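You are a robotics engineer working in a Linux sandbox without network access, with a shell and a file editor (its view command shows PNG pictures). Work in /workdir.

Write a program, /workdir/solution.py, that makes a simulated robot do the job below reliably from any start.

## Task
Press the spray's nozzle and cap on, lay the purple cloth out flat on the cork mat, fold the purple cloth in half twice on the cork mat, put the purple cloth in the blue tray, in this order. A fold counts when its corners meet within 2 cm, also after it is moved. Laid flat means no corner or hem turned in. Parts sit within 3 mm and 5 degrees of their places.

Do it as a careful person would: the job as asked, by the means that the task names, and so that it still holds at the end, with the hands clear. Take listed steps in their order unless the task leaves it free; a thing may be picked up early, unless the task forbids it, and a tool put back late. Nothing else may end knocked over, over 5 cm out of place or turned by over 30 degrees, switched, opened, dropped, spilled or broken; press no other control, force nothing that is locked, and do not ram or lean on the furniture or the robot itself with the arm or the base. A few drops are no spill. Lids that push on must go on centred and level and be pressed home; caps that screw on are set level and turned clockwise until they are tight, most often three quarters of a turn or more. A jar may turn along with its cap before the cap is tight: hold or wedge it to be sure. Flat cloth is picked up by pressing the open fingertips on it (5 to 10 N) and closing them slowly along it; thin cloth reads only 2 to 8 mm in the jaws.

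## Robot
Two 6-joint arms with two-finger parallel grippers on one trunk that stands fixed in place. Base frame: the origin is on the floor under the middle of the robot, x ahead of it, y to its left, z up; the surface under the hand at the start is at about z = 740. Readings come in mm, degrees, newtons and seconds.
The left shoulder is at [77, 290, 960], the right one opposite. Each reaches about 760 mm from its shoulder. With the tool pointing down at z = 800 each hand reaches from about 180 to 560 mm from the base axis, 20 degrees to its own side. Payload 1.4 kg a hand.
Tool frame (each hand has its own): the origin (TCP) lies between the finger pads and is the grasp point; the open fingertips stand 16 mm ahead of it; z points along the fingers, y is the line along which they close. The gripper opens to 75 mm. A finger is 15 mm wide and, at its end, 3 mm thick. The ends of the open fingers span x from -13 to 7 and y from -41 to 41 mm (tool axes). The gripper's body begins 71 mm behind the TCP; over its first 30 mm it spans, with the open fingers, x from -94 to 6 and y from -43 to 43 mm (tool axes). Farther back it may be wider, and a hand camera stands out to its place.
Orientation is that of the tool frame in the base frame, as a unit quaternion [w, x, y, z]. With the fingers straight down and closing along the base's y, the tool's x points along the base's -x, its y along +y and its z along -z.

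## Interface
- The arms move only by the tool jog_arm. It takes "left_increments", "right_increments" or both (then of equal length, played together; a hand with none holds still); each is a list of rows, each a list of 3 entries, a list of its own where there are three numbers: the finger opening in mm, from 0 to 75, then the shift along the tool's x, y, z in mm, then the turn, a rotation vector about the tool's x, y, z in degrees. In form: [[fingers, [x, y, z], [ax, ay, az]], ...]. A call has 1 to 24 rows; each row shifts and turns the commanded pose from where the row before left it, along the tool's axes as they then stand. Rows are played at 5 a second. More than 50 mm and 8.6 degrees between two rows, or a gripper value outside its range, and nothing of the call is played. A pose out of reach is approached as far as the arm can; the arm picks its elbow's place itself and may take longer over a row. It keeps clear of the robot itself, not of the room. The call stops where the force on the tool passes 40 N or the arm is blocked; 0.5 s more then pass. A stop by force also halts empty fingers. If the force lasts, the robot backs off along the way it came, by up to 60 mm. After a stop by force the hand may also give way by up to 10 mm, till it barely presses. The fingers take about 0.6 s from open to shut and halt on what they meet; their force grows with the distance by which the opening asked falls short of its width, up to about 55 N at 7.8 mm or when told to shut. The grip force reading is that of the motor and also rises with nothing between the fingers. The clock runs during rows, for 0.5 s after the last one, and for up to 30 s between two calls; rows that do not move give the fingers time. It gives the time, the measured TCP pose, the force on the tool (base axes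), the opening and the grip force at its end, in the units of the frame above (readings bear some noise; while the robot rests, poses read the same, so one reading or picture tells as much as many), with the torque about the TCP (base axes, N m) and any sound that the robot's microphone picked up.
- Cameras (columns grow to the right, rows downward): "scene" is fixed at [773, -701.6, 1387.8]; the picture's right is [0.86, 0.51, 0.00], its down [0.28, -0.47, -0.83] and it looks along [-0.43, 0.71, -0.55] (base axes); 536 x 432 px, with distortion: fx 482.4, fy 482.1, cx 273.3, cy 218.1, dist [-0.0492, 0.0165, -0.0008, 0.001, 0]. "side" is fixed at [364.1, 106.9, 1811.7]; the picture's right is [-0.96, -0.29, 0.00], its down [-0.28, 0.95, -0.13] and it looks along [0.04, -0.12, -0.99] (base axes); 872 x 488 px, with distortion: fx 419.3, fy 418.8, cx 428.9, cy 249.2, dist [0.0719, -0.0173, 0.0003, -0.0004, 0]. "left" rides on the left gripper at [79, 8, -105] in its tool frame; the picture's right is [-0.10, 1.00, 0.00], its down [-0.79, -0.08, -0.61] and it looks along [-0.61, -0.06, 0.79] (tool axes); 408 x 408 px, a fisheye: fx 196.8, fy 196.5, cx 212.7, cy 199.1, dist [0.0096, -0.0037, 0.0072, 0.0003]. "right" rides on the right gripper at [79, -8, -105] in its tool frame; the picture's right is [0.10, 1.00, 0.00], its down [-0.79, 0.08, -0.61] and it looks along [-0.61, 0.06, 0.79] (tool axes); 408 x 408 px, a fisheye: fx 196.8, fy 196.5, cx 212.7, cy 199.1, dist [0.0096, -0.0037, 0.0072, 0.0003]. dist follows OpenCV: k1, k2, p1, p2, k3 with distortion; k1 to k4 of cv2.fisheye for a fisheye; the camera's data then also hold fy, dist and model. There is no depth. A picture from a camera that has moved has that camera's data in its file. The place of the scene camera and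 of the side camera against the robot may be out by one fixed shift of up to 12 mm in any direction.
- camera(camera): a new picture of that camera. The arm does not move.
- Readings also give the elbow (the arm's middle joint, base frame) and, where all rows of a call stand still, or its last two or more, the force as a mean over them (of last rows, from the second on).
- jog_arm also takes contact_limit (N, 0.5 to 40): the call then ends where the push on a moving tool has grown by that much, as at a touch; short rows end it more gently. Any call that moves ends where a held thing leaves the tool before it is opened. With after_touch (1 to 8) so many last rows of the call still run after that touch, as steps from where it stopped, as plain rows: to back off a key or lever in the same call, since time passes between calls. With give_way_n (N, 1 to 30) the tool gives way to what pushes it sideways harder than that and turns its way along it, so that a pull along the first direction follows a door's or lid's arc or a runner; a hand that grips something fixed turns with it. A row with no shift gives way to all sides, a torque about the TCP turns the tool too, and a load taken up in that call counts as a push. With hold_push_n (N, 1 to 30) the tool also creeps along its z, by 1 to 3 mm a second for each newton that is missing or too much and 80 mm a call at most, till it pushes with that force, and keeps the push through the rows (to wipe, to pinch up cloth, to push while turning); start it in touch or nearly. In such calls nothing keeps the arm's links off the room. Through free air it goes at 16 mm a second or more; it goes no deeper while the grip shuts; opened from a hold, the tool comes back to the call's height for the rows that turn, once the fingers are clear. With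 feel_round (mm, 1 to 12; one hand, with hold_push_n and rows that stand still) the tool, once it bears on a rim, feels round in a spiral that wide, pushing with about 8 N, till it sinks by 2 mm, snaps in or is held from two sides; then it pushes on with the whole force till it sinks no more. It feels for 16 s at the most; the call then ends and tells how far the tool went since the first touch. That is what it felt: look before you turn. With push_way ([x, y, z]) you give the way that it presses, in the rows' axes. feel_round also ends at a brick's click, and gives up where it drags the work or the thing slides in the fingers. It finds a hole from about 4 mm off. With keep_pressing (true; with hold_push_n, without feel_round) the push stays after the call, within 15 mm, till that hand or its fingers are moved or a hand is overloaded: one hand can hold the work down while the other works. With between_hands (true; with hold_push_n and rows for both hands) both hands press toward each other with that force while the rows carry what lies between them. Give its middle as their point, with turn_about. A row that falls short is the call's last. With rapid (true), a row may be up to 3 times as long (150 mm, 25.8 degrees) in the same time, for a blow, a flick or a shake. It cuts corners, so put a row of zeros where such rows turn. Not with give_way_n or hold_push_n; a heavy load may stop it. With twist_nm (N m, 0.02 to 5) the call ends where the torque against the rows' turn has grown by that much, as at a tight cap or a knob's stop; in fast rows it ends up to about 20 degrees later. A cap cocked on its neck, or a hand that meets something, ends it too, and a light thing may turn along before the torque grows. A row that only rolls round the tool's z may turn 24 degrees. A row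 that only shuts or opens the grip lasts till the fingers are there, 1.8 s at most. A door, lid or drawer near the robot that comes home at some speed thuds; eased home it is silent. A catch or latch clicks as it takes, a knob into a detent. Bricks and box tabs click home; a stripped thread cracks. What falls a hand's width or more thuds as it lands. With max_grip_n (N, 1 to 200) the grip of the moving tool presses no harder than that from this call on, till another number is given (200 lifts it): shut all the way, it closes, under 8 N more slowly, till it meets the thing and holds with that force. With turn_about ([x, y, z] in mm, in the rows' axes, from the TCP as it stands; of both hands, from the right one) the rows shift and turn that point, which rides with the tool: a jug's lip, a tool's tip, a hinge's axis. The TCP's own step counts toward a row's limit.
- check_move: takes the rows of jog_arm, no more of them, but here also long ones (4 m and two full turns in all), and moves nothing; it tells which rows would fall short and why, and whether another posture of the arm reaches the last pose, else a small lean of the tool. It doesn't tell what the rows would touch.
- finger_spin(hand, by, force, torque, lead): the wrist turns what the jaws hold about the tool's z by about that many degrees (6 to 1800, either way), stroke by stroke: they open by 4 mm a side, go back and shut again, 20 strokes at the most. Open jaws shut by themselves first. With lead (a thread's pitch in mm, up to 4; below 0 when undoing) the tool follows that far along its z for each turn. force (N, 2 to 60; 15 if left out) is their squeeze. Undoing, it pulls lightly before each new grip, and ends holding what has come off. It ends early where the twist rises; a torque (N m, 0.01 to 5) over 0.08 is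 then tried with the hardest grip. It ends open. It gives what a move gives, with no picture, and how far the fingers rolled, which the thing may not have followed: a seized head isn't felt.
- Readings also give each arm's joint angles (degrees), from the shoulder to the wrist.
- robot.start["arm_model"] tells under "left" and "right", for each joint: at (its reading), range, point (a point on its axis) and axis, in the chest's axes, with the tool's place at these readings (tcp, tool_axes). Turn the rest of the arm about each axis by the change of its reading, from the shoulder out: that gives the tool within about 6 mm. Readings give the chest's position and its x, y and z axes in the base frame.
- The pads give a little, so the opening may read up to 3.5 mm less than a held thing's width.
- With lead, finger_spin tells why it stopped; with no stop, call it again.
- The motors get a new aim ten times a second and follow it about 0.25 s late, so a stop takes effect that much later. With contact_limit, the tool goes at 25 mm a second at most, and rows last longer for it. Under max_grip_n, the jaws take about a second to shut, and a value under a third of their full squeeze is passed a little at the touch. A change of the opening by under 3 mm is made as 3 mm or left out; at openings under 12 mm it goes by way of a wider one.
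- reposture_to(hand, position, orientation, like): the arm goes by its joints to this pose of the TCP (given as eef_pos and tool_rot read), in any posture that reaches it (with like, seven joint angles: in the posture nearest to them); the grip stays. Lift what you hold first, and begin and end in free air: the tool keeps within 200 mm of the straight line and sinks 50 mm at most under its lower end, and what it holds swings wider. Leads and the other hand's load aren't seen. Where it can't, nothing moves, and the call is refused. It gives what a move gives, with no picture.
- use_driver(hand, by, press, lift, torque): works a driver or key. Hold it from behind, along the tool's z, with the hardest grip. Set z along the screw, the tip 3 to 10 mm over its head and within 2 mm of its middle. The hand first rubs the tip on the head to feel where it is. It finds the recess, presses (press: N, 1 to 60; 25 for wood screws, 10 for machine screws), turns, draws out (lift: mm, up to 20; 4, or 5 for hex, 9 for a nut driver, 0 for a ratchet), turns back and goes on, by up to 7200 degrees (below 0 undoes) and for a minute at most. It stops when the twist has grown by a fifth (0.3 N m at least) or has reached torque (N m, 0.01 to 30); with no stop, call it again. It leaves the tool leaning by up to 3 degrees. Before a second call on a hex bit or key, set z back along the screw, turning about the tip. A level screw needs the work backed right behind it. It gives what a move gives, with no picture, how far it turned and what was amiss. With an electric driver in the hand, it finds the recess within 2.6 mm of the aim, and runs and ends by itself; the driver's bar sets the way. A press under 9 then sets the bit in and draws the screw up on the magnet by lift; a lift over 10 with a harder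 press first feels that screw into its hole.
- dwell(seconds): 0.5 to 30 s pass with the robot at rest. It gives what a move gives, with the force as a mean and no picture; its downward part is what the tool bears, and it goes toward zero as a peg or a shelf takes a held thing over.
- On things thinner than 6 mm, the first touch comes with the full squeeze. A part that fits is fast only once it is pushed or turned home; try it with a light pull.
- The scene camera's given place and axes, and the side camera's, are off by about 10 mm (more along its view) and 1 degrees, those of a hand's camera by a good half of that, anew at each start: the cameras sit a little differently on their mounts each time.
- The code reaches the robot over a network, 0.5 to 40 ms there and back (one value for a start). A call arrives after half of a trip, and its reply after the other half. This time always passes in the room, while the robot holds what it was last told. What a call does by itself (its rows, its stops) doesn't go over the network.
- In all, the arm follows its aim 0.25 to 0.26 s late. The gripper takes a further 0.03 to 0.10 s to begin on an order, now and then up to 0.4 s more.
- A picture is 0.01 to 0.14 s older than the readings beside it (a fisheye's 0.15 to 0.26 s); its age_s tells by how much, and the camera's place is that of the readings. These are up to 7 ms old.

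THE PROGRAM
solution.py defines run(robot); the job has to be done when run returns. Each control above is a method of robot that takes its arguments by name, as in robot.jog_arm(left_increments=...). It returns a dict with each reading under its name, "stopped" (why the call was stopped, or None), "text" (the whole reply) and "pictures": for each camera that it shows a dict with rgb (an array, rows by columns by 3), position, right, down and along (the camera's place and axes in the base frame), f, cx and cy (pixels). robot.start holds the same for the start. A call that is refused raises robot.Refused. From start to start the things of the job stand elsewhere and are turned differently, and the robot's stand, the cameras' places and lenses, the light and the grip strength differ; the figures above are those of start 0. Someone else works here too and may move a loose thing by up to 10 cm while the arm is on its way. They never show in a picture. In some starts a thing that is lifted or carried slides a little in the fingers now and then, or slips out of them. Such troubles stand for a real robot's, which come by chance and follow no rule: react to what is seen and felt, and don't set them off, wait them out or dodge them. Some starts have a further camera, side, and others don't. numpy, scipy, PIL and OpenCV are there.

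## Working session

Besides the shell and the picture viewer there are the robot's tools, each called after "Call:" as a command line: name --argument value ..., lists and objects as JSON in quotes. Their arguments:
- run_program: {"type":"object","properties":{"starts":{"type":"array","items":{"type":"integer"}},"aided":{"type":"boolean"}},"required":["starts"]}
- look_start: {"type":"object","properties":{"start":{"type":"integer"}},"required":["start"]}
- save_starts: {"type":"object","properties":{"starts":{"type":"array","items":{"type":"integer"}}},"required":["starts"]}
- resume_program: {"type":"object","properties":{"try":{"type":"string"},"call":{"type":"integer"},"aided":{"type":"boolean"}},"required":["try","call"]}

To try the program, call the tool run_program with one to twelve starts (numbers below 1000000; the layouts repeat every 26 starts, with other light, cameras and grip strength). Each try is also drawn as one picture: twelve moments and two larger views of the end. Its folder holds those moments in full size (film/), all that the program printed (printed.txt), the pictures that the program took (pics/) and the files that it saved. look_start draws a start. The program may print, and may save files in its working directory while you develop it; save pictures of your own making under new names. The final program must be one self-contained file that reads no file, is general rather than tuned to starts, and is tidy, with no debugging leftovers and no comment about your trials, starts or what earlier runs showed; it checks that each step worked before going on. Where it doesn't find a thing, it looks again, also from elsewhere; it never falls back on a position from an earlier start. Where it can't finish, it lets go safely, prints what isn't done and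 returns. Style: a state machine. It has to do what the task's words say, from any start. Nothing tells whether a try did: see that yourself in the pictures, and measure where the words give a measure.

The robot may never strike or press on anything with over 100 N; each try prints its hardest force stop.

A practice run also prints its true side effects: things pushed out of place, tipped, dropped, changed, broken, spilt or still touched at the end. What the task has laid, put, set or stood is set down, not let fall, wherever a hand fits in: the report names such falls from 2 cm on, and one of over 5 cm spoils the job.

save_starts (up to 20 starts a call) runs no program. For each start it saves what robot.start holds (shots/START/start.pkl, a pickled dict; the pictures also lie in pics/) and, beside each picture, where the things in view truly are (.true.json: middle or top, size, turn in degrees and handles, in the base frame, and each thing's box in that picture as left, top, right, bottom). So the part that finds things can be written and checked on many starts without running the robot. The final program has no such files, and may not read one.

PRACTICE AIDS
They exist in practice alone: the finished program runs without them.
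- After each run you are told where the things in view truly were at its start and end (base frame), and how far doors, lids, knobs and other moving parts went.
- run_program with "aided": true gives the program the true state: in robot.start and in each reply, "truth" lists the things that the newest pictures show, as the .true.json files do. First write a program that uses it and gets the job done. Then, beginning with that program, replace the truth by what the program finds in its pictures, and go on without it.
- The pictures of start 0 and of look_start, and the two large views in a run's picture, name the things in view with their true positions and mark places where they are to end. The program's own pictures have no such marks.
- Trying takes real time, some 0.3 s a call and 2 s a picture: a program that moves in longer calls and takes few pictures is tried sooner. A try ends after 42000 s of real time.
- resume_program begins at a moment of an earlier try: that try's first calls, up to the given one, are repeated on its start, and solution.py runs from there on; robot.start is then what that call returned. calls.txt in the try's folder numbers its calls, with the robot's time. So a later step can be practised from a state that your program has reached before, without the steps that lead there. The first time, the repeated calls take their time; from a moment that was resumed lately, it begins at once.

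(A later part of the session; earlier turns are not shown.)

```bash
cd /workdir && cat src/dev.py src/exp_base.py src/exp_job.py src/exp_fold3.py; cat tools/force.py
```

```text
import types,pickle,os,io,builtins,traceback
np.set_printoptions(precision=1,suppress=True,linewidth=160)
_log=open('dev.txt','w')
NCALL=[0];CALLS=[]
def log(*a):
    builtins.print(f'[{NCALL[0]}]',*[np.round(x,2) if isinstance(x,float) else x for x in a],file=_log,flush=True)
class Wrap:
    def __init__(s,robot): s.r=robot;s.start=robot.start;s.Refused=robot.Refused;s.truth={};s.note(robot.start);s.pics=[];s.rig=None
    def note(s,r):
        for t in r.get('truth') or []:
            if 'centre' in t or t['name'] not in s.truth: s.truth[t['name']]=t
    def __getattr__(s,n):
        def f(**k):
            r=getattr(s.r,n)(**k);NCALL[0]+=1;s.note(r)
            if n!='camera': CALLS.append((NCALL[0],n,k,{a:b for a,b in r.items() if a not in('pictures','truth','text')}))
            if r.get('stopped'): log('STOP',n,r['stopped'])
            for l in r.get('text','').split('\n'):
                if l and not l.startswith(('t:','left_','right_','chest','left joints','right joints','stopped in row','stops so far','hardest press')) and n!='camera': log('TEXT',l[:300])
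            return r
        return f
SHOTS=[]
_View=View
class View(_View):
    def __init__(s,p):
        super().__init__(p); s.pic=p; s.n=NCALL[0]; s.tag=''
        w=W[0]
        if w is not None:
            s.truth=dict(w.truth)
            if w.rig is not None and w.rig.mat is not None: s.arms={a.side:(a.pose,a.width,a.q,a.model.camera_mount()) for a in w.rig.arms}
        SHOTS.append(s)
        if len(SHOTS)>12: SHOTS[-12]=types.SimpleNamespace(**{k:v for k,v in SHOTS[-12].__dict__.items() if k!='image' and (k!='pic' or SHOTS[-12].tag or globals().get('ALLSHOTS'))})
W=[None]
def dump():
    rig=W[0].rig
    pickle.dump(({a:b for a,b in W[0].start.items() if a not in('pictures','truth','text')},CALLS),open('calls.pkl','wb'))
    pickle.dump(dict(mat=(rig.mat.centre,rig.mat.axes) if rig and rig.mat else None,shots=[{k:v for k,v in s.__dict__.items() if k in('pic','n','tag','truth','arms','origin','axes','mount')} for s in SHOTS if s.tag or globals().get('ALLSHOTS')]),open('shots.pkl','wb'))
def T(name):
    return [t for n,t in W[0].truth.items() if name in n][0]
def world(p):
    m=W[0].rig.mat
    return m.centre+(np.array(p,float)-MATTRUE[0])@m.axes.T
MATTRUE=[None]
class _P(pickle.Pickler):
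    def persistent_id(s,o): return 'robot' if o is W[0] else None
    def reducer_override(s,o):
        if isinstance(o,type) and globals().get(o.__name__) is o and o.__name__ in MINE: return _cls,(o.__name__,)
        return NotImplemented
def _cls(n): return globals()[n]
def _enc(o,seen):
    if o is W[0]: return ('@robot',)
    if isinstance(o,type): return ('@cls',o.__name__)
    if type(o).__name__ in MINE:
        if id(o) in seen: return ('@ref',id(o))
        seen.add(id(o)); return ('@obj',type(o).__name__,id(o),_enc({k:v for k,v in o.__dict__.items() if k not in('reply','pic','truth','seen','arms0','recheck')},seen))
    if isinstance(o,dict): return ('@dict',[(_enc(k,seen),_enc(v,seen)) for k,v in o.items()])
    if isinstance(o,list): return [_enc(v,seen) for v in o]
    if isinstance(o,tuple): return ('@tup',[_enc(v,seen) for v in o])
    return o
def _dec(o,seen):
    if isinstance(o,list): return [_dec(v,seen) for v in o]
    if isinstance(o,tuple):
        if o[0]=='@robot': return W[0]
        if o[0]=='@cls': return globals()[o[1]]
        if o[0]=='@ref': return seen[o[1]]
        if o[0]=='@tup': return tuple(_dec(v,seen) for v in o[1])
        if o[0]=='@dict': return {_dec(k,seen):_dec(v,seen) for k,v in o[1]}
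        x=seen[o[2]]=object.__new__(globals()[o[1]]);x.__dict__.update(_dec(o[3],seen));return x
    return o
class _Mine:
    def __contains__(s,n): return isinstance(globals().get(n),type) and getattr(globals()[n],'__module__','')==Rig.__module__ and n!='Wrap'
MINE=_Mine()
def checkpoint(name,extra=None):
    rig=W[0].rig
    rig.left.play([None])
    W[0].truth['@last']={k:v for k,v in LAST.items() if k in('prs','before')}
    pickle.dump((_enc((rig,extra),set()),NCALL[0],MATTRUE[0],W[0].truth),open(f'ck_{rig.reply["t"]:.1f}.pkl','wb'))
    log('CHECKPOINT',name,'t',rig.reply['t'],'call',NCALL[0])
def begin(robot):
    W[0]=w=Wrap(robot)
    if robot.start['t']>0:
        import glob
        fs=sorted(glob.glob(f'/workdir/runs/*/ck_{robot.start["t"]:.1f}.pkl'))
        for f in fs[::-1]:
            st,NCALL[0],MATTRUE[0],tr=pickle.load(open(f,'rb'))
            rig,extra=_dec(st,{})
            if norm(rig.right.kin.forward(rig.right.q)[0]-robot.start['right_eef_pos'])<1.5: break
        else: raise SystemExit('no checkpoint '+str(fs))
        w.truth={**tr,**w.truth};LAST.update(tr.get('@last',{}));w.rig=rig;[a.resync(False) for a in rig.arms];rig.reply=robot.start
        return rig,extra
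    if 'cork mat' in w.truth: MATTRUE[0]=np.array(w.truth['cork mat']['top'])
    return None,None
def run(robot):
    rig,extra=begin(robot)
    try: experiment(W[0],rig,extra)
    except Exception:
        log(traceback.format_exc()); builtins.print('EXC',traceback.format_exc()[-100:])
    finally: dump()
import random
def tc(): return np.array([world(c) for c in T('cloth')['own_corners']])
def yt(A): return int(heading(-A[:,0])),int(round(np.degrees(np.arcsin(-A[2,0]))))
def spy(tag):
    if MATTRUE[0] is None or not globals().get('SPY'): return
    W[0].rig.look('scene').tag=tag; log('   spy',tag,[(int(norm(tc()-tip_of(a.pose)).argmin()),ints(min(tc()-tip_of(a.pose),key=norm)),a.width) for a in W[0].rig.arms],ints(tc()))
LAST={}
import random
def LEAN():
    LAST['lean']=random.choice(globals().get('LEANS',[0.,25.])); return LAST['lean']
def before():
    if MATTRUE[0] is not None: LAST['before']=tc()
def px(plan,p): return tuple(np.int32(np.array(plan.xy.shape[:2])-1-(np.asarray(p)[:2]-plan.low))[::-1].tolist())
def save_top():
    im=LAST['im']; plan=LAST['plan']; c=LAST['c']
    u,v=px(plan,c); u=int(np.clip(u,240,im.shape[1]-240)); v=int(np.clip(v,220,im.shape[0]-220))
    out=im[v-220:v+220,u-240:u+240].copy()
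    cv2.putText(out,LAST['text'],(5,432),0,.7,(0,255,255),2); cv2.imwrite(LAST['file'],out)
def mark(tips,unlike,holds=None):
    for p in tips.values(): cv2.circle(LAST['im'],px(LAST['plan'],p),9,(0,255,0),2)
    LAST['text']+=f' u{unlike:.0f}'+' R'*bool(holds); save_top()
    if MATTRUE[0] is not None: log('   choose'+'R'*bool(holds),round(unlike),[(int(norm(tc()-p).argmin()),int(norm(tc()-p).min())) for p in tips.values()])
def show(o,q,tag):
    plan=o.plan; view=o.views[0]
    im=np.clip(plan.of(view,view.image,745)[::-1,::-1,::-1]*190,0,255).astype(np.uint8).copy()
    for p in o.points[::4]: cv2.circle(im,px(plan,p),0,(0,255,255),-1)
    for k in o.corners: cv2.putText(im,str(int(k.angle)),px(plan,k.point-k.inward*16),0,.55,(255,255,255),1)
    text=f'{tag} a{o.area:.2f}'
    log('   QUAD',tag,'area',round(o.area,3),'sides',q.sides,'gaps',q.gaps,'wob',round(q.wobble,1))
    if MATTRUE[0] is not None:
        C=tc(); t=T('cloth'); text+=f" o{t['lies_open']}"
        for i,p in enumerate(C):
            cv2.circle(im,px(plan,p),4,(0,0,255),-1);cv2.putText(im,f'{i}:{int(p[2]-743)}',px(plan,p+[-16,0,0]),0,.55,(0,0,255),1)
        log('   TRUE',tag,t['lies_open'],'top',t['top_z'],'sides',norm(C-np.roll(C,-1,0)).round(),'z',(C[:,2]-743).round())
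        if tag=='fold1' and 'before' in LAST:
            B=LAST['before']; far=np.argsort(-B[:,0]); prs=[(i,min(far[2:],key=lambda j:abs(B[j,1]-B[i,1]))) for i in sorted(far[:2],key=lambda i:-B[i,1])]
            LAST['m1']=max(norm(C[i]-C[j]) for i,j in prs); LAST['prs']=prs; log('   MISS1',ints(prs),[ints(C[i]-C[j]) for i,j in prs])
            text+=' m'+str([int(norm(C[i]-C[j])) for i,j in prs])
        if tag in('fold2','tray') and 'prs' in LAST:
            (a,b),(c,d)=LAST['prs']; m=int(norm(C[:,None]-C).max())
            log('   MISS2',tag,'max',m,'first',[ints(C[i]-C[j]) for i,j in LAST['prs']],'second',[ints(C[i]-C[j]) for i,j in ((c,a),(d,b))])
            text+=f' m{m}'; LAST['m2']=m
    LAST.update(im=im,plan=plan,text=text,c=o.centre,file=f'top_{NCALL[0]:04d}.png'); save_top()
    for v in o.views: v.tag='survey_'+tag
    closeups(q,tag)
PAR=dict(want1=0.,want2=0.,g3=0.,short=170.,long=30.,quarter=180.,skew=0.,taut=0,ease=-3.)
PROFS=dict(old=[(35.,30.),(0.,14.)],high=[(24.,75.),(7.,32.),(0.,12.)])
BASE=dict(jaws='t',jw=.3,depth=26.,open=44.,prof=PROFS['high'],ease=-3.)
PAR.update(BASE)
def draw(what,good=True):
    c=random.choice; v={}
    if not globals().get('DRAW'): return
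    if what=='spread':
        PAR.update(BASE)
        if good:
            v=dict(c([dict(jaws='t',depth=26.,open=44.),dict(jaws='t',depth=20.,open=36.),dict(jaws='y',depth=24.,open=38.,jw=1.),dict(jaws='r',depth=26.,open=40.,jw=1.)]),p=c(['old','high','high']),ease=c([-8.,-3.]))
            PAR['prof']=PROFS[v['p']]
    if what=='fold1': v=dict(taut=c([0,-3.]),ease=-3.,want1=c([0.,4.]))
    if what=='fold2': v=dict(skew=c([0.,8.,16.]),want2=4.)
    PAR.update(v); log('DRAW',what,v)
def ints(a): return str(np.round(a).astype(int).tolist()).replace(' ','')
def truehalves(arm,way):
    if MATTRUE[0] is None: return ''
    d=tc()-tip_of(arm.pose); return ints(d@way)+ints(d@np.cross(way,UP))
def rel(tag,arms,way,wish):
    if MATTRUE[0] is None or not globals().get('SPY'): return
    v=W[0].rig.look('scene'); v.tag=tag; d=tc()-at_height(np.mean([tip_of(a.pose) for a in arms],0),743)
    log('   ',tag,int(angle_between(arms[0].axes,wish)),'along',ints(d@way),'out',ints(d@np.cross(way,UP)),'z',ints(d[:,2]),'w',[a.width for a in arms])
def closeup(arm,point,yaw,tag):
    pts=at_height(point,787.)+45*np.stack([np.cos(np.radians(YAWS)),np.sin(np.radians(YAWS)),0*YAWS],-1)
    cost=np.abs(wrap(YAWS-yaw))+2*np.abs(TILTS-20)+strain(arm,pts,POSTURES,(0.,60.)); k=cost.argmin()
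    if cost[k]>1000: return log('   no closeup')
    other=[a for a in arm.rig.arms if a is not arm][0]
    glide(arm.rig,{arm:(pts[k]+UP*70,POSTURES[k]),other:home(other)}); arm.move(pts[k],POSTURES[k]); v=arm.look(); v.tag='close_'+tag; arm.shift(UP*70)
def closeups(q,tag):
    rig=W[0].rig
    if not globals().get('CLOSE'): return
    if tag=='fold1' and q.sides.min()<175:
        closeup(rig.left,q.corners[(q.corners@vec(1,1,0)).argmax()],-120,tag); closeup(rig.right,q.corners[(q.corners@vec(1,-1,0)).argmax()],120,tag)
    if tag=='fold2' and q.sides.max()<190:
        closeup(rig.right,q.corners[(q.corners@vec(1,-1,0)).argmax()],120,tag)
def next_variant():
    for i,v in enumerate(globals().get('VARIANTS',[])):
        try: os.mkdir(f'/tmp/var_{TAG}_{i}')
        except FileExistsError: continue
        PAR.update(v); log('VARIANT',v); return
def tag(v,t): v.tag=t
def tw(n): return world(T(n)['centre'])
def st(tag,*names):
    if MATTRUE[0] is None: return
    log('   ',tag,[(n,tw(n).round(1).tolist(),T(n).get('yaw'),T(n).get('tilt')) for n in names if any(n in k for k in W[0].truth)])
def misalign(arm,held,bottle):
    if MATTRUE[0] is None: return
    believed=arm.point+arm.axes@held.centre-bottle.centre; true=tw(held.name)-tw('bottle')+UP*13.5
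    e=true-believed; a=unit(np.cross(arm.axes[:,1],UP))
    log('   MISALIGN ahead',round(e@a,1),'side',round(e@arm.axes[:,1],1),'z',round(e[2],1),yt(arm.axes))
def print(*a): log('PRINT',*a)
def experiment(w,rig,extra):
    G=globals()
    if rig is None: job=Job(w); w.rig=job.rig; name='calibrate'
    else: job,name=extra
    name=(rig and G.get('FORCE')) or name
    state=getattr(job,name); next_variant()
    if rig is not None and getattr(job,'bottle',None) is None and not job.loose: job.bottle=Bottle(tw('bottle')-UP*13.5)
    if not hasattr(job.rig,'tray'): job.rig.tray=None
    if rig is not None: job.recheck=job.look_at_cloth if job.rig.tray else job.locate_tray
    for a in job.rig.arms: a.__dict__.setdefault('empty',SHUT)
    if G.get('SHUTS') and rig is None:
        for i in range(99):
            try: os.mkdir(f'/tmp/var_{TAG}_s{i}'); G['SHUT']=SHUTS[i%len(SHUTS)]; log('SHUT',SHUT); break
            except FileExistsError: pass
    if not hasattr(job,'seen'):
        job.seen=survey(job.rig) if not job.loose and name not in('look_at_cloth','fold_second') else None
    now=lambda: getattr(job.rig,'reply',{'t':0})['t']
    try:
        while state and state.__name__ not in STOP and now()<G.get('TMAX',400):
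            log('STATE',state.__name__,now())
            try: state=state()
            except (Failed,w.Refused) as e:
                log('FAILED',e); state=None if G.get('NOREC') else job.recover
            if state and state.__name__=='find_parts' and G.get('NOSPRAY'):
                job.loose=[]; job.bottle=Bottle(tw('bottle')-UP*13.5); state=job.locate_tray
            if state and state.__name__=='finish' and G.get('LOOP'): log('DONE',now()); job.visits={}; state=job.start_over('again',job.open_square)
            if state and G.get('LOOP') and MATTRUE[0] is not None:
                if state.__name__=='take_end' and LAST.get('m1',0)>24: state=job.start_over('miss1',job.open_strip)
                if state.__name__=='stow_cloth' and LAST.get('m2',0)>36: state=job.start_over('miss2',job.open_square)
            if state and state.__name__ in CHECK: checkpoint(state.__name__,(job,state.__name__))
    except GiveUp as e: job.stand_down(e)
    log('END',now(),job.visits)

def at_corner(hold, e=None):
    if MATTRUE[0] is None: return ''
    C = tc(); e = hold.corner if e is None else e
    d = np.column_stack([(C - e) @ hold.way, (C - e) @ hold.side, C[:, 2] - e[2]]); return ' '.join(f'{i}:{ints(d[i])}' for i in range(4) if norm(d[i]) < 80)
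def ytl(A):
    L=np.degrees(np.arcsin(A[2,1])); return yt(A)+(int(round(L)),)
def lying(tag, holds, pic=True):
    if MATTRUE[0] is None: return log('   ',tag,*[ytl(a.axes) for a in holds])
    W[0].rig.look('scene').tag = tag
    for a in holds:
        if pic and globals().get('HANDS'): a.glimpse().tag = tag
    log('   ', tag, *[f'{a.side[0]} w{a.width} {ytl(a.axes)} ' + at_corner(h) for a, h in holds.items()])
def held(tag, holds):
    if MATTRUE[0] is None: return log('   ',tag,*[ytl(a.axes) for a in holds],round(gap(*[balls(a,*a.pose) for a in W[0].rig.arms])) if W[0] else '')
    W[0].rig.look('scene').tag = tag
    log('   ', tag, *[f'{a.side[0]} w{a.width} {ytl(a.axes)} ' + at_corner(h, tip_of(a.pose)) for a, h in holds.items()])
def both(tag, arm, hold, goal, wish):
    miss=int(angle_between(arm.axes,wish))
    if MATTRUE[0] is None: return log('   ',tag,ytl(arm.axes),miss)
    W[0].rig.look('scene').tag = tag
    log('   ', tag, f'w{arm.width}', miss, at_corner(hold, tip_of(arm.pose)), '|', at_corner(goal))

def draw(what,*a):
    if not globals().get('DRAW'): return
    v={k:random.choice(o) for k,o in DRAW.get(what,{}).items()}
    if v: PAR.update(v); log('DRAW',what,v)
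PAR.update(dips=(1.3,2.4),pushes=(7.,10.),far=430.,overs=(6.,-4.),in3=26.,g3=40.,lean3=0.,fall3=(20.,0.),h3=[22,26,32,42,52,58,58,58],prof3=((110.,58.),(58.,50.),(22.,30.),(0.,14.)),hx=11.,lean1=15.,pre=20.,depth1=21.,depth2=20.,fall2=(20.,30.),
  arc2=[[(20,65,.98,-5,5,-5),(45,90,.98,-20,10,-10)],[(70,75,.98,-35,15,-15),(90,58,.98,-45,20,-15)],[(110,50,.98,-45,25,-15)],[(130,46,.98,-35,30,-15)],[(150,42,.98,-22,35,-15)],[(168,32,.99,-8,40,-15),(180,14,1.,0,40,-15)]])
def stack(tag,arm):
    if MATTRUE[0] is None: return log('   ',tag,ytl(arm.axes))
    W[0].rig.look('scene').tag=tag; C=tc(); (a,b),(c,d)=LAST['prs']; C=C[[a,b,d,c]]
    log('   ',tag,f'w{arm.width}',ytl(arm.axes),'grip',ints(C[3]-tip_of(arm.pose)),'DAB-C',*[ints(p-C[3]) for p in C[:3]],'max',int(norm(C[:,None]-C).max()))

PAR.update(how3='stroke',more2=2.,fine=(20.,36.),overs=(6.,2.))
def closeups(q,tag):
    rig=W[0].rig
    if not globals().get('CLOSE') or tag=='look': return
    todo=[]
    if tag=='fold1' and q.sides.min()<175: todo=[(vec(1,1,0),45.,55.),(vec(1,-1,0),-45.,55.)]
    if tag in('fold2','tray') and q.sides.max()<200: todo=[(vec(1,-1,0),b,e) for b,e in ((-45.,45.),(-100.,45.),(-70.,75.))]
    for d,b,e in todo:
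        p=q.corners[(q.corners@d).argmax()]
        try: v=eye_on(rig,p-10*d,b,e)
        except Failed as x: v=None
        if v is None: log('   no closeup',b,e); continue
        v.tag='close_'+tag; v.mount=(q.corners,p); w=v.origin-p; log('   closeup',tag,int(heading(w)),int(np.degrees(np.arcsin(unit(w)[2]))),int(norm(w)))
    if todo:
        glide(rig,{a:home(a) for a in rig.arms}); v=rig.look('scene'); v.tag='far_'+tag; v.mount=(q.corners,p)
PAR.update(lean2=40.,sink1=6.)
def arcs(a,b,c): return [[(20,65,a,-5,5,-5),(45,90,a,-20,10,-10)],[(70,75,b,-35,15,-15),(90,58,b,-45,20,-15)],[(110,50,c,-45,25,-15)],[(130,46,c,-35,30,-15)],[(150,42,.98,-22,35,-15)],[(168,32,.99,-8,40,-15),(180,14,1.,0,40,-15)]]
PAR.update(dips=(1.3,1.6),pushes=(7.,20.),leads=(2.,3.),slack=(0.,8.,16.),arc2=arcs(.9,.92,.95))
PAR.update(fall1=(22.,(9.,5.),24.),fall2=(18.,(11.,8.),28.),fall3=(20.,(0.,5.)))
PAR.update(rakefrom=0.,depth0=21.,again=60.,fall0=(22.,(9.,5.),20.),out2=5.,overs=(6.,4.))
# usage: force.py layout state flat|strip|stripx|quarter [PAR overrides]  : one state against the fake robot
exec(open('/workdir/tools/fake.py').read())
import sys
print=builtins.print
def log(*a):
    if str(a[0]).strip() not in('hover','QUAD','halves','tray'): print(*[np.round(x,1) if isinstance(x,float) else x for x in a])
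def rel(tag,arms,way,wish): print('   ',tag,int(angle_between(arms[0].axes,wish)),end='')
def show(*a): pass
def spy(t): pass
def mark(*a): pass
def rect(c,hx,hy,yaw=0): return (np.array([[hx,hy],[-hx,hy],[-hx,-hy],[hx,-hy]])@rot(2,yaw)[:2,:2].T+c[:2])
_held=held
def held(t,holds):
    _held(t,holds)
    if t=='pulled': f.poly=f.poly+[-(max(f.poly[:,0].max()+m[0]-max(m[0]-30.,PAR['far']),0)-12),0]
    if t=='lifted': pass
_rise=rise
def rise(rig,arms,by=UP*70.):
    _rise(rig,arms,by)
    if abs(by[2]-30.)<.1: f.poly=np.minimum(f.poly,[999,f.poly[:,1].max()-45])
if len(sys.argv)>4: PAR.update(eval(sys.argv[4]))
for n in map(int,sys.argv[1].split(',')):
    f,job=make(n,[[0,0]]*4); rig=job.rig; m=rig.mat.centre; print('=====',n,m)
    f.poly=dict(flat=rect(work_place(rig)-m,148,148,2),strip=rect(np.clip(vec(460.,-70.,743.)-m,[-8,10,0],[8,10,0]),148,73,-28),s52=rect(vec(452.,-27.,743.)-m,148,73,-28),stripy=rect(vec(max(m[0]-18,PAR['far'])-74-m[0],work_place(rig)[1]-m[1],0),74,146,1),stripx=rect(vec(-25,0,0),148,73,-2),
      quarter=rect(vec(max(m[0]-18,PAR['far'])-74-m[0],work_place(rig)[1]-m[1]-73,0),73,73,0))[sys.argv[3]]
    job.rig.tray=Tray(m+[195,330,0],0.); job.seen=survey(rig); job.held_last=[c.point for c in job.seen.corners if (c.point-job.seen.centre)[0]*int(os.environ.get('HELD',0))>0]; [step(getattr(job,n)) for n in sys.argv[2].split(',')]
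```

```bash
cd /workdir && ls runs | tail -30 | tr '\n' ' '; grep -h -A3 "STOP" runs/100_*/dev.txt | cut -c1-220 | head -70
```

```text
094_start9 095_start3 096_start3 097_start3 098_start3 099_start3 100_start0 100_start1 100_start10 100_start13 100_start16 100_start18 100_start2 100_start20 100_start23 100_start3 100_start6 100_start9 101_start0 102_start0 103_start0 104_start0 105_start0 106_start0 107_start0 108_start0 109_start0 110_start0 111_start0 112_start0 [179] STOP jog_arm stopped in row 12 (left hand): the held thing left the tool; the commanded pose is now the measured one
[179] FAILED the cloth was not carried all the way (stopped in row 12 (left hand): the held thing left the tool; the commanded pose is now the measured one)
[179] STATE recover 256.2
[185] STATE look_at_cloth 273.6
--
[299] STOP jog_arm stopped in row 1 (right hand): the held thing left the tool; the commanded pose is now the measured one
[300]     taken l w1.6 (-98, 12, 1) 1:[-1,-5,-1] r w0.0 (87, 12, -2) 0:[-22,-6,-6]
[305]    hover right (87, 12) 0.0
[305]    corner [2,7] 0:[2,8,7]
--
[497] STOP jog_arm stopped in row 1 (left hand): the held thing left the tool; the commanded pose is now the measured one
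[498]     taken l w0.0 (9, 1, -3) 3:[47,-15,-10] r w3.2 (-2, 46, 3) 0:[7,28,-12] 1:[-2,-12,-1] 2:[-2,2,21]
[503]    hover left (10, 12) 0.01
[503]    corner [7,-3] 3:[67,-7,1]
--
[145] STOP jog_arm stopped in row 6 (left hand): the held thing left the tool; the commanded pose is now the measured one
[145] FAILED the cloth was not carried all the way (stopped in row 6 (left hand): the held thing left the tool; the commanded pose is now the measured one)
[145] STATE recover 194.3
[151] STATE look_at_cloth 210.1
--
[333] STOP jog_arm stopped in row 10 (right hand): the held thing left the tool; the commanded pose is now the measured one
[333] FAILED the cloth was not carried all the way (stopped in row 10 (right hand): the held thing left the tool; the commanded pose is now the measured one)
[333] STATE recover 483.1
[339] STATE look_at_cloth 501.4
--
[331] STOP jog_arm stopped in row 14 (right hand): the held thing left the tool; the commanded pose is now the measured one
[331]    rake [('l', 19.0, (-3, 12), '[-2,0,1]', 3.2, 1), ('r', 19.0, (0, 12), '[0,-2,1]', 3.2, 2)]
[333]     taken l w0.0 (-4, 13, -2) 1:[-12,-18,-9] r w1.4 (1, 13, 2) 0:[-1,-18,1]
[338]    hover left (-3, 15) 0.0
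--
[373] STOP jog_arm stopped in row 14 (right hand): the held thing left the tool; the commanded pose is now the measured one
[373]    rake [('l', 19.0, (-103, 12), '[3,1,2]', 4.1, 1), ('r', 19.0, (71, 12), '[0,0,2]', 4.6, 1)]
[375]     taken l w1.7 (-103, 12, 3) 2:[-2,-24,6] r w1.2 (70, 13, -3) 3:[-2,0,12]
[382]    tension 3.4 257 272
--
[192] STOP jog_arm stopped in row 1 (left hand): the held thing left the tool; the commanded pose is now the measured one
[193]     taken l w0.7 (-86, 12, 1) 0:[-15,-8,-13] r w1.8 (92, 12, -2) 3:[-2,-16,0]
[198]    hover left (-87, 12) 0.0
[198]    corner [4,6] 0:[3,5,1]
--
[203] STOP jog_arm stopped in row 1 (left hand): the held thing left the tool; the commanded pose is now the measured one
[204]     taken l w0.0 (-86, 12, 1) 0:[-23,-7,-11] r w1.8 (92, 12, -2) 3:[-1,-16,0]
[209]    hover left (-87, 12) 0.0
[209]    corner [-2,6] 0:[2,7,1]
--
[243] STOP jog_arm stopped in row 14 (right hand): the held thing left the tool; the commanded pose is now the measured one
[243]    rake [('r', 20.0, (3, 40), '[-7,5,3]', 3.7, 5)]
[245]     taken r w2.0 (3, 42, -1) 0:[-2,-2,14] 1:[-31,6,-11]
[250]     far r w2.0 (3, 42, -1) 2:[9,16,5] 3:[32,-15,12]
--
[501] STOP jog_arm stopped in row 11 (right hand): the held thing left the tool; the commanded pose is now the measured one
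[501]    rake [('r', 20.0, (-2, 45), '[-11,3,2]', 15.2, 6)]
[503]     taken r w2.0 (1, 47, -4) 2:[-23,-12,-6] 3:[-1,-7,7]
[508]     far r w2.0 (2, 46, -5) 0:[10,-3,4] 1:[7,5,8]
--
[69] STOP jog_arm stopped in row 10 (left hand): the held thing left the tool; the commanded pose is now the measured one
[69]    pinch [('l', [-0.2, -1.4, -3.1], 42.8, np.float64(6.4))]
[73] STOP jog_arm stopped in row 14 (left hand): the held thing left the tool; the commanded pose is now the measured one
[73]    repinch left 14.0
[75] FAILED the fingers did not get the cloth
[75] STATE recover 90.9
--
[398] STOP jog_arm stopped in row 13 (left hand): the held thing left the tool; the commanded pose is now the measured one
[398]    repinch left 19.6
[400] FAILED the fingers did not get the cloth
[400] STATE recover 540.5
--
[477] STOP jog_arm stopped in row 1 (left hand): the held thing left the tool; the commanded pose is now the measured one
[478]     taken l w0.0 (-4, 51, 0) 2:[-13,-12,-4] r w1.6 (6, 45, 2) 3:[-1,7,-2]
[480] TEXT left hand out of reach, approached as far as the arm can: row 2 (row 2: the arm would meet the other arm; short by 4.0 mm and 1.0 degrees)
```

```bash
cd /workdir && python3 tools/line.py 100_ | cut -c1-400; cat tools/line.py; cat tools/fake.py | head -90
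```

```text
100/0 rakefrom:0.66 24 F 44 p< 72 R> 96 |234s M1[-6,12,-9][-8,0,0] M2:14 T29 DONE F 21 p> 23 p< 26 p> 29 p !_did_not_get_the_cloth 26 p> 28 p< 46 p>
100/1 rakefrom:0.0 30 F 39 R< 76 p> 94 R !_now_the_measured_one) 41 p> 46 R< 69 R> 98 R< 90 R> 98 |553s M1[8,9,-7][-1,-4,-17] M2:17 F 31 R>
100/2 rakefrom:0.66 32 F 25 p< 45 p> 85 R> 85 R< 93 |360s M1[-33,14,2][-29,-4,1] p> 88 R< 92 R> 90 R< 95 R> 91 R< 96 R>
100/3 rakefrom:0.0 24 F !_did_not_get_the_cloth 28 F 26 R< 41 R> 76 R< 98 |295s M1[-11,5,-8][-3,-5,-5] M2:19 T25 DONE F 23 R> 65 p !_did_not_get_the_cloth 60 p !_did_not_get_the_cloth 61 p> 90 R< 98 |709s
100/6 rakefrom:0.0 28 F 34 R> 48 R< 75 R> 93 R< 97 |355s M1[-12,0,0][-11,-7,-14] M2:43 F 30 R< 62 R> 94 |670s M1[-8,-7,-8][-28,-15,7] p>
100/9 rakefrom:0.0 26 F 35 R> 71 R> 73 p< 90 R> 93 R< 96 |372s M1[8,13,-2][-6,-4,1] M2:22 T36 DONE F 22 F 34 R< 48 R> 88 R< 81 R>
100/10 rakefrom:0.66 31 F 37 p> 47 p< 76 R> 85 R< 84 R> 84 R< 85 R> 85 F 34 p> 43 p< 84 R> 95 |694s M1[1,-3,-5][0,0,-6] p>
100/13 rakefrom:0.66 26 F 24 p< 25 p> 43 p< 86 R> 98 |331s M1[-7,4,-12][-13,0,-9] M2:38 F 43 p< 66 p> 90 R< 98 |642s !_not_where_it_was_seen 88 R< 98 |722s
100/16 rakefrom:0.0 29 F 28 R< 55 R !_now_the_measured_one) 33 p> 55 R< 95 R> 95 R< 97 R> 98 |466s !_now_the_measured_one) 39 R< 55 R> 91 R< 97 |676s M1[-12,19,0][-4,-9,-7]
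100/18 rakefrom:0.0 29 F 37 R< 50 R> 79 R< 97 p< 95 R< 96 p> 98 R< 97 R< 99 |518s M1[1,2,-10][9,-12,-12] M2:72 F 34 R> 66 R< 85 p>
100/20 rakefrom:0.66 29 F 37 p> 48 p< 68 R> 92 R< 95 R> 97 |388s M1[-35,8,-3][-13,-3,5] p> 57 p< 88 R> 94 |590s M1[-20,4,-5][-14,-9,-13] p> 88 R< 97 R>
100/23 rakefrom:0.66 26 F 33 p> 51 p< 76 p> 97 |281s M1[-10,10,-16][-11,-2,-11] !id_not_get_both_layers M1[1,23,-5][-26,-20,-6] p> 56 p< 77 R> 96 R< 98 |669s M1[0,2,-2][-5,-2,2]
# usage: line.py RUNGLOB.. : compact history of each start
import sys,glob,re
def nums(s): return [float(x) for x in re.findall(r'-?\d+\.?\d*',s)]
for g in sys.argv[1:]:
  for d in sorted(glob.glob(f'/workdir/runs/{g}*'),key=lambda d:(d.split('_start')[0],int(d.split('start')[-1]))):
    out=[]
    for l in open(d+'/dev.txt'):
        if 'VARIANT' in l: out.append(re.sub(r"[' {}]",'',l.split('VARIANT')[1].strip()))
        if 'STATE fetch' in l or 'STATE open_square' in l: out.append('F')
        if 'STATE fold_first' in l: out.append(f'|{nums(l)[-1]:.0f}s')
        if ' chooseR ' in l: out.append('R')
        if ' choose ' in l: out.append('p')
        if re.search(r' laid -?1.0',l): out[-1]+='>' if nums(l.split('laid')[1])[0]>0 else '<'
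        if 'TRUE look' in l: out.append(f"{nums(l.split('look')[1])[0]*100:.0f}")
        if 'MISS1' in l: out.append('M1'+''.join(re.findall(r"'(\[.*?\])'",l)))
        if 'MISS2' in l: out.append(('T' if 'tray' in l else 'M2:')+str(int(nums(l.split('max')[1])[0])))
        if 'FAILED' in l: out.append('!'+l.split('FAILED')[1].strip()[-22:].replace(' ','_'))
        if 'Traceback' in l: out.append('EXC')
        if ' DONE' in l: out.append('DONE')
    print(d.split('/')[-1].replace('_start','/'),' '.join(out))
# kinematic stand-in robot with a flat painted cloth, for catching code errors and unreachable plans
exec(open('/workdir/tools/ck.py').read())
class Fake:
    class Refused(Exception): pass
    def __init__(s,n,poly):
        s.start=pickle.load(open(f'/workdir/shots/{n}/start.pkl','rb')); s.start.pop('truth',None)
        import json
        s.mat=np.array([t for t in json.load(open(f'/workdir/shots/{n}/pics/000_scene.true.json'))['things'] if 'cork' in t['name']][0]['top'])
        s.poly=poly; s.t=0; s.kin={};s.pose={};s.mount={};s.w={}; s.bad=0
        for a in('left','right'):
            s.kin[a]=Kinematics(s.start['arm_model'][a],s.start['chest position'])
            s.pose[a]=s.kin[a].forward(np.delete(np.array(s.start[a+'_joint angles']),2)); v=_View(s.start['pictures'][a])
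            p,A=s.pose[a]; s.mount[a]=A.T@(v.origin-p),A.T@v.axes; s.w[a]=75.
    def jog_arm(s,**k):
        for a in s.kin:
            for g,d,r in k.get(a+'_increments',[]):
                assert norm(np.array(d))<=50 and norm(np.array(r))<=8.6
                p,A=s.pose[a]; s.pose[a]=p+A@d,A@from_rotvec(r); s.w[a]=max(g,2.5) if s.pose[a][0][2]<800 or s.w[a]==2.5 else g
                m=s.kin[a].margin(s.kin[a].inverse(*s.pose[a]))
                if m<-2 and s.bad<s.t: s.bad=s.t+20; print('   FAKE out of reach',a,s.pose[a][0],round(m,1))
            if 'hold_push_n' in k and a+'_increments' in k: s.pose[a]=tip_pose(at_height(tip_of(s.pose[a]),745),s.pose[a][1])
        s.t+=.5+.2*max(len(k.get(a+'_increments',[])) for a in s.kin)
        r=dict(t=s.t,stopped=None,text='')
        for a in s.kin:
            r.update({a+'_joint angles':np.insert(s.kin[a].inverse(*s.pose[a]),2,0),a+'_eef_pos':s.pose[a][0],a+'_grip_width':s.w[a],a+'_ft_force':[0,0,0]})
        return r
    def camera(s,camera):
        pic=dict(s.start['pictures'][camera])
        if camera in s.kin:
            p,A=s.pose[camera]; R=A@s.mount[camera][1]; pic.update(position=p+A@s.mount[camera][0],right=R[:,0],down=R[:,1],along=R[:,2])
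        v=_View(pic); h,w=v.image.shape[:2]; P=v.on_plane(np.stack(np.meshgrid(np.arange(0,w,.5)-.25,np.arange(0,h,.5)-.25),-1),743)[...,:2]-s.mat[:2]
        im=np.full(P.shape[:2]+(3,),190,np.uint8); im[(np.abs(P)<MAT_HALF).all(-1)]=(170,122,78)
        for poly,col in ((np.array([[85,220],[305,220],[305,440],[85,440]]),(60,110,180)),(np.array(s.poly),(150,110,195))):
            M=np.zeros((1600,1600),np.uint8); cv2.fillPoly(M,[np.int32(poly[:,::-1]+800)],1); I=np.clip(np.round(P+800),0,1599).astype(int); im[M[I[...,0],I[...,1]]>0]=col
        pic['rgb']=cv2.resize(im,(w,h),interpolation=cv2.INTER_AREA); return dict(pictures={camera:pic})
def make(n,poly):
    f=Fake(n,poly); W[0]=w=Wrap(f); job=Job(w); w.rig=job.rig; job.loose=[]
    job.rig.mat=Mat(f.mat,0.); b=[float(x) for x in open('/workdir/tools/bo').read().split('\n')[n].split()]; job.bottle=Bottle(vec(*b,783.5)); job.shun_bottle(8.)
    for a in job.rig.arms: a.empty=1.2; a.model.x[:]=0; a.model.learn=lambda *k:None
    glide(job.rig,{a:home(a) for a in job.rig.arms})
    return f,job
def step(state):
    t=time.process_time()
    try: nxt=state()
    except Failed as e: print('FAILED',state.__name__,e); return None
    print('>>',state.__name__,'->',nxt and nxt.__name__,'cpu',round(time.process_time()-t,1)); return nxt
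os.chdir('/tmp')
```

```bash
cd /workdir && nproc; grep -H -E "MISS2|QUAD (fold2|tray)" runs/100_*/dev.txt runs/111*/dev.txt | sed 's/runs\///; s/\/dev.txt//' | cut -c1-200; cat tools/bo | tr '\n' ';'; cat src/view.py
```

```text
2
100_start0:[229]    QUAD fold2 area 0.25 sides [144.7 152.  156.1 140. ] gaps [ 5.4  2.8 14.5  4.7] wob 9.5
100_start0:[229]    MISS2 fold2 max 14 first ['[-3,12,7]', '[-11,0,0]'] second ['[-7,-3,-7]', '[1,9,0]']
100_start0:[261]    QUAD tray area 0.24 sides [139.  146.  145.7 152.2] gaps [ 1.9  5.6  2.6 10.6] wob 7.1
100_start0:[261]    MISS2 tray max 29 first ['[2,16,6]', '[-16,0,0]'] second ['[-23,-17,-6]', '[-5,-1,0]']
100_start1:[464]    QUAD fold2 area 0.21 sides [162.1 133.8 148.  113. ] gaps [0.2 8.1 3.5 5.1] wob 6.3
100_start1:[464]    MISS2 fold2 max 17 first ['[10,3,8]', '[-4,-4,-4]'] second ['[-15,2,-8]', '[-1,9,4]']
100_start13:[306]    QUAD fold2 area 0.26 sides [150.2 158.9 150.9 149. ] gaps [15.8  2.6  9.2  6.2] wob 12.2
100_start13:[306]    MISS2 fold2 max 38 first ['[-6,23,3]', '[-20,-6,-6]'] second ['[-8,8,-16]', '[6,38,-7]']
100_start18:[412]    QUAD fold2 area 0.28 sides [151.  172.8 163.1 144.2] gaps [ 4.9 10.7  8.8  6. ] wob 10.3
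100_start18:[412]    MISS2 fold2 max 72 first ['[-7,18,13]', '[5,-14,-11]'] second ['[37,36,-16]', '[25,68,8]']
100_start3:[287]    QUAD fold2 area 0.24 sides [153.7 146.5 152.2 136.1] gaps [2.4 6.6 6.8 3.9] wob 4.6
100_start3:[287]    MISS2 fold2 max 19 first ['[-10,6,10]', '[-3,-2,0]'] second ['[3,-12,-15]', '[-4,-4,-5]']
100_start3:[319]    QUAD tray area 0.25 sides [149.5 139.5 148.  156.6] gaps [ 6.8 12.8  4.  13.2] wob 8.8
100_start3:[319]    MISS2 tray max 25 first ['[-4,15,10]', '[-3,0,-1]'] second ['[-7,-18,-16]', '[-8,-3,-5]']
100_start6:[400]    QUAD fold2 area 0.27 sides [157.8 159.8 169.3 132.6] gaps [ 0.4 12.9 10.8  5. ] wob 8.3
100_start6:[400]    MISS2 fold2 max 43 first ['[-8,8,-10]', '[-40,-16,-6]'] second ['[-9,-1,-4]', '[23,23,-8]']
100_start9:[333]    QUAD fold2 area 0.26 sides [166.6 148.5 154.2 146.9] gaps [ 8.2 12.2  6.5  6.9] wob 8.6
100_start9:[333]    MISS2 fold2 max 22 first ['[3,4,6]', '[-5,-1,0]'] second ['[-19,-12,-3]', '[-11,-7,3]']
100_start9:[365]    QUAD tray area 0.24 sides [142.5 141.1 146.3 148.2] gaps [ 4.5 13.2  3.4  3.6] wob 9.3
100_start9:[365]    MISS2 tray max 36 first ['[14,16,0]', '[-5,-3,0]'] second ['[-28,-23,3]', '[-9,-4,3]']
486.0 -245.0;488.0 -296.0;296.0 -282.0;352.0 -407.0;515.0 -283.0;431.0 -272.0;599.0 -309.0;505.0 -296.0;421.0 -311.0;411.0 -402.0;462.0 -277.0;593.0 -276.0;421.0 -286.0;483.0 -340.0;409.0 -350.0;508.0 -316.0;425.0 -261.0;410.0 -359.0;549.0 -191.0;672.0 -320.0;487.0 -238.0;459.0 -352.0;429.0 -356.0;651.0 -265.0;491.0 -282.0;569.0 -258.0;486.0 -245.0;488.0 -296.0;296.0 -281.0;352.0 -407.0;515.0 -283.0;431.0 -272.0;599.0 -309.0;505.0 -295.0;421.0 -311.0;411.0 -402.0;462.0 -276.0;593.0 -276.0;421.0 -286.0;483.0 -340.0;
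# ---------------------------------------------------------------- cameras

class View:
    """One picture with its lens and its place in the base frame."""

    def __init__(self, picture):
        self.image = balanced(np.asarray(picture["rgb"]))
        self.origin = np.array(picture["position"], float)
        axes = np.column_stack([picture["right"], picture["down"], picture["along"]])
        self.axes = Rotation.from_matrix(axes).as_matrix()
        self.focal = vec(picture["f"], picture.get("fy", picture["f"]))
        self.centre = vec(picture["cx"], picture["cy"])
        self.dist = np.array(picture.get("dist", np.zeros(5)), float)
        self.fisheye = picture.get("model") == "fisheye"

    def pixels(self, local):
        """Pixels of points given in the camera's own axes."""
        x, y, z = np.moveaxis(np.asarray(local, float), -1, 0)
        k = self.dist
        if self.fisheye:
            r = np.maximum(np.hypot(x, y), 1e-9)
            t = np.minimum(np.arctan2(r, z), 1.6)
            s = t * (1 + t * t * (k[0] + t * t * (k[1] + t * t * (k[2] + t * t * k[3])))) / r
            u, v = x * s, y * s
        else:
            z = np.maximum(z, 1e-3)
            x, y = np.clip(x / z, -1.8, 1.8), np.clip(y / z, -1.8, 1.8)
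            r2 = np.minimum(x * x + y * y, 2.0)
            s = 1 + r2 * (k[0] + r2 * (k[1] + r2 * k[4]))
            u = x * s + 2 * k[2] * x * y + k[3] * (r2 + 2 * x * x)
            v = y * s + k[2] * (r2 + 2 * y * y) + 2 * k[3] * x * y
        return np.stack([u, v], -1) * self.focal + self.centre

    def local_rays(self, pixels):
        """Unit directions of pixels in the camera's own axes."""
        uv = (np.asarray(pixels, float) - self.centre) / self.focal
        k = self.dist
        if self.fisheye:
            r = np.maximum(np.linalg.norm(uv, axis=-1, keepdims=True), 1e-9)
            t = r
            for _ in range(8):
                t = r / (1 + t * t * (k[0] + t * t * (k[1] + t * t * (k[2] + t * t * k[3]))))
            return np.concatenate([uv / r * np.sin(t), np.cos(t)], -1)
        xy, one = uv, np.ones_like(uv[..., :1])
        for _ in range(8):
            xy = xy + uv - (self.pixels(np.concatenate([xy, one], -1)) - self.centre) / self.focal
        rays = np.concatenate([xy, one], -1)
        return rays / np.linalg.norm(rays, axis=-1, keepdims=True)

    def project(self, points):
        return self.pixels((np.asarray(points, float) - self.origin) @ self.axes)

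    def shows(self, pixels):
        """Whether pixels lie inside the picture and the lens's circle."""
        inside = ((pixels > 1.0) & (pixels < np.array(self.image.shape[1::-1]) - 2.0)).all(-1)
        return inside & ((norm((pixels - self.centre) / self.focal) < 1.08) | (not self.fisheye))

    def rays(self, pixels):
        return self.local_rays(pixels) @ self.axes.T

    def on_plane(self, pixels, z):
        rays = self.rays(pixels)
        return self.origin + rays * ((z - self.origin[2]) / np.minimum(rays[..., 2:], -1e-3))

    def sample(self, image, points, fill=0):
        """An image's values where a grid of base-frame points appears in it."""
        uv = self.project(points).astype(np.float32)
        return cv2.remap(image, uv[..., 0], uv[..., 1], cv2.INTER_LINEAR, borderValue=fill)
```

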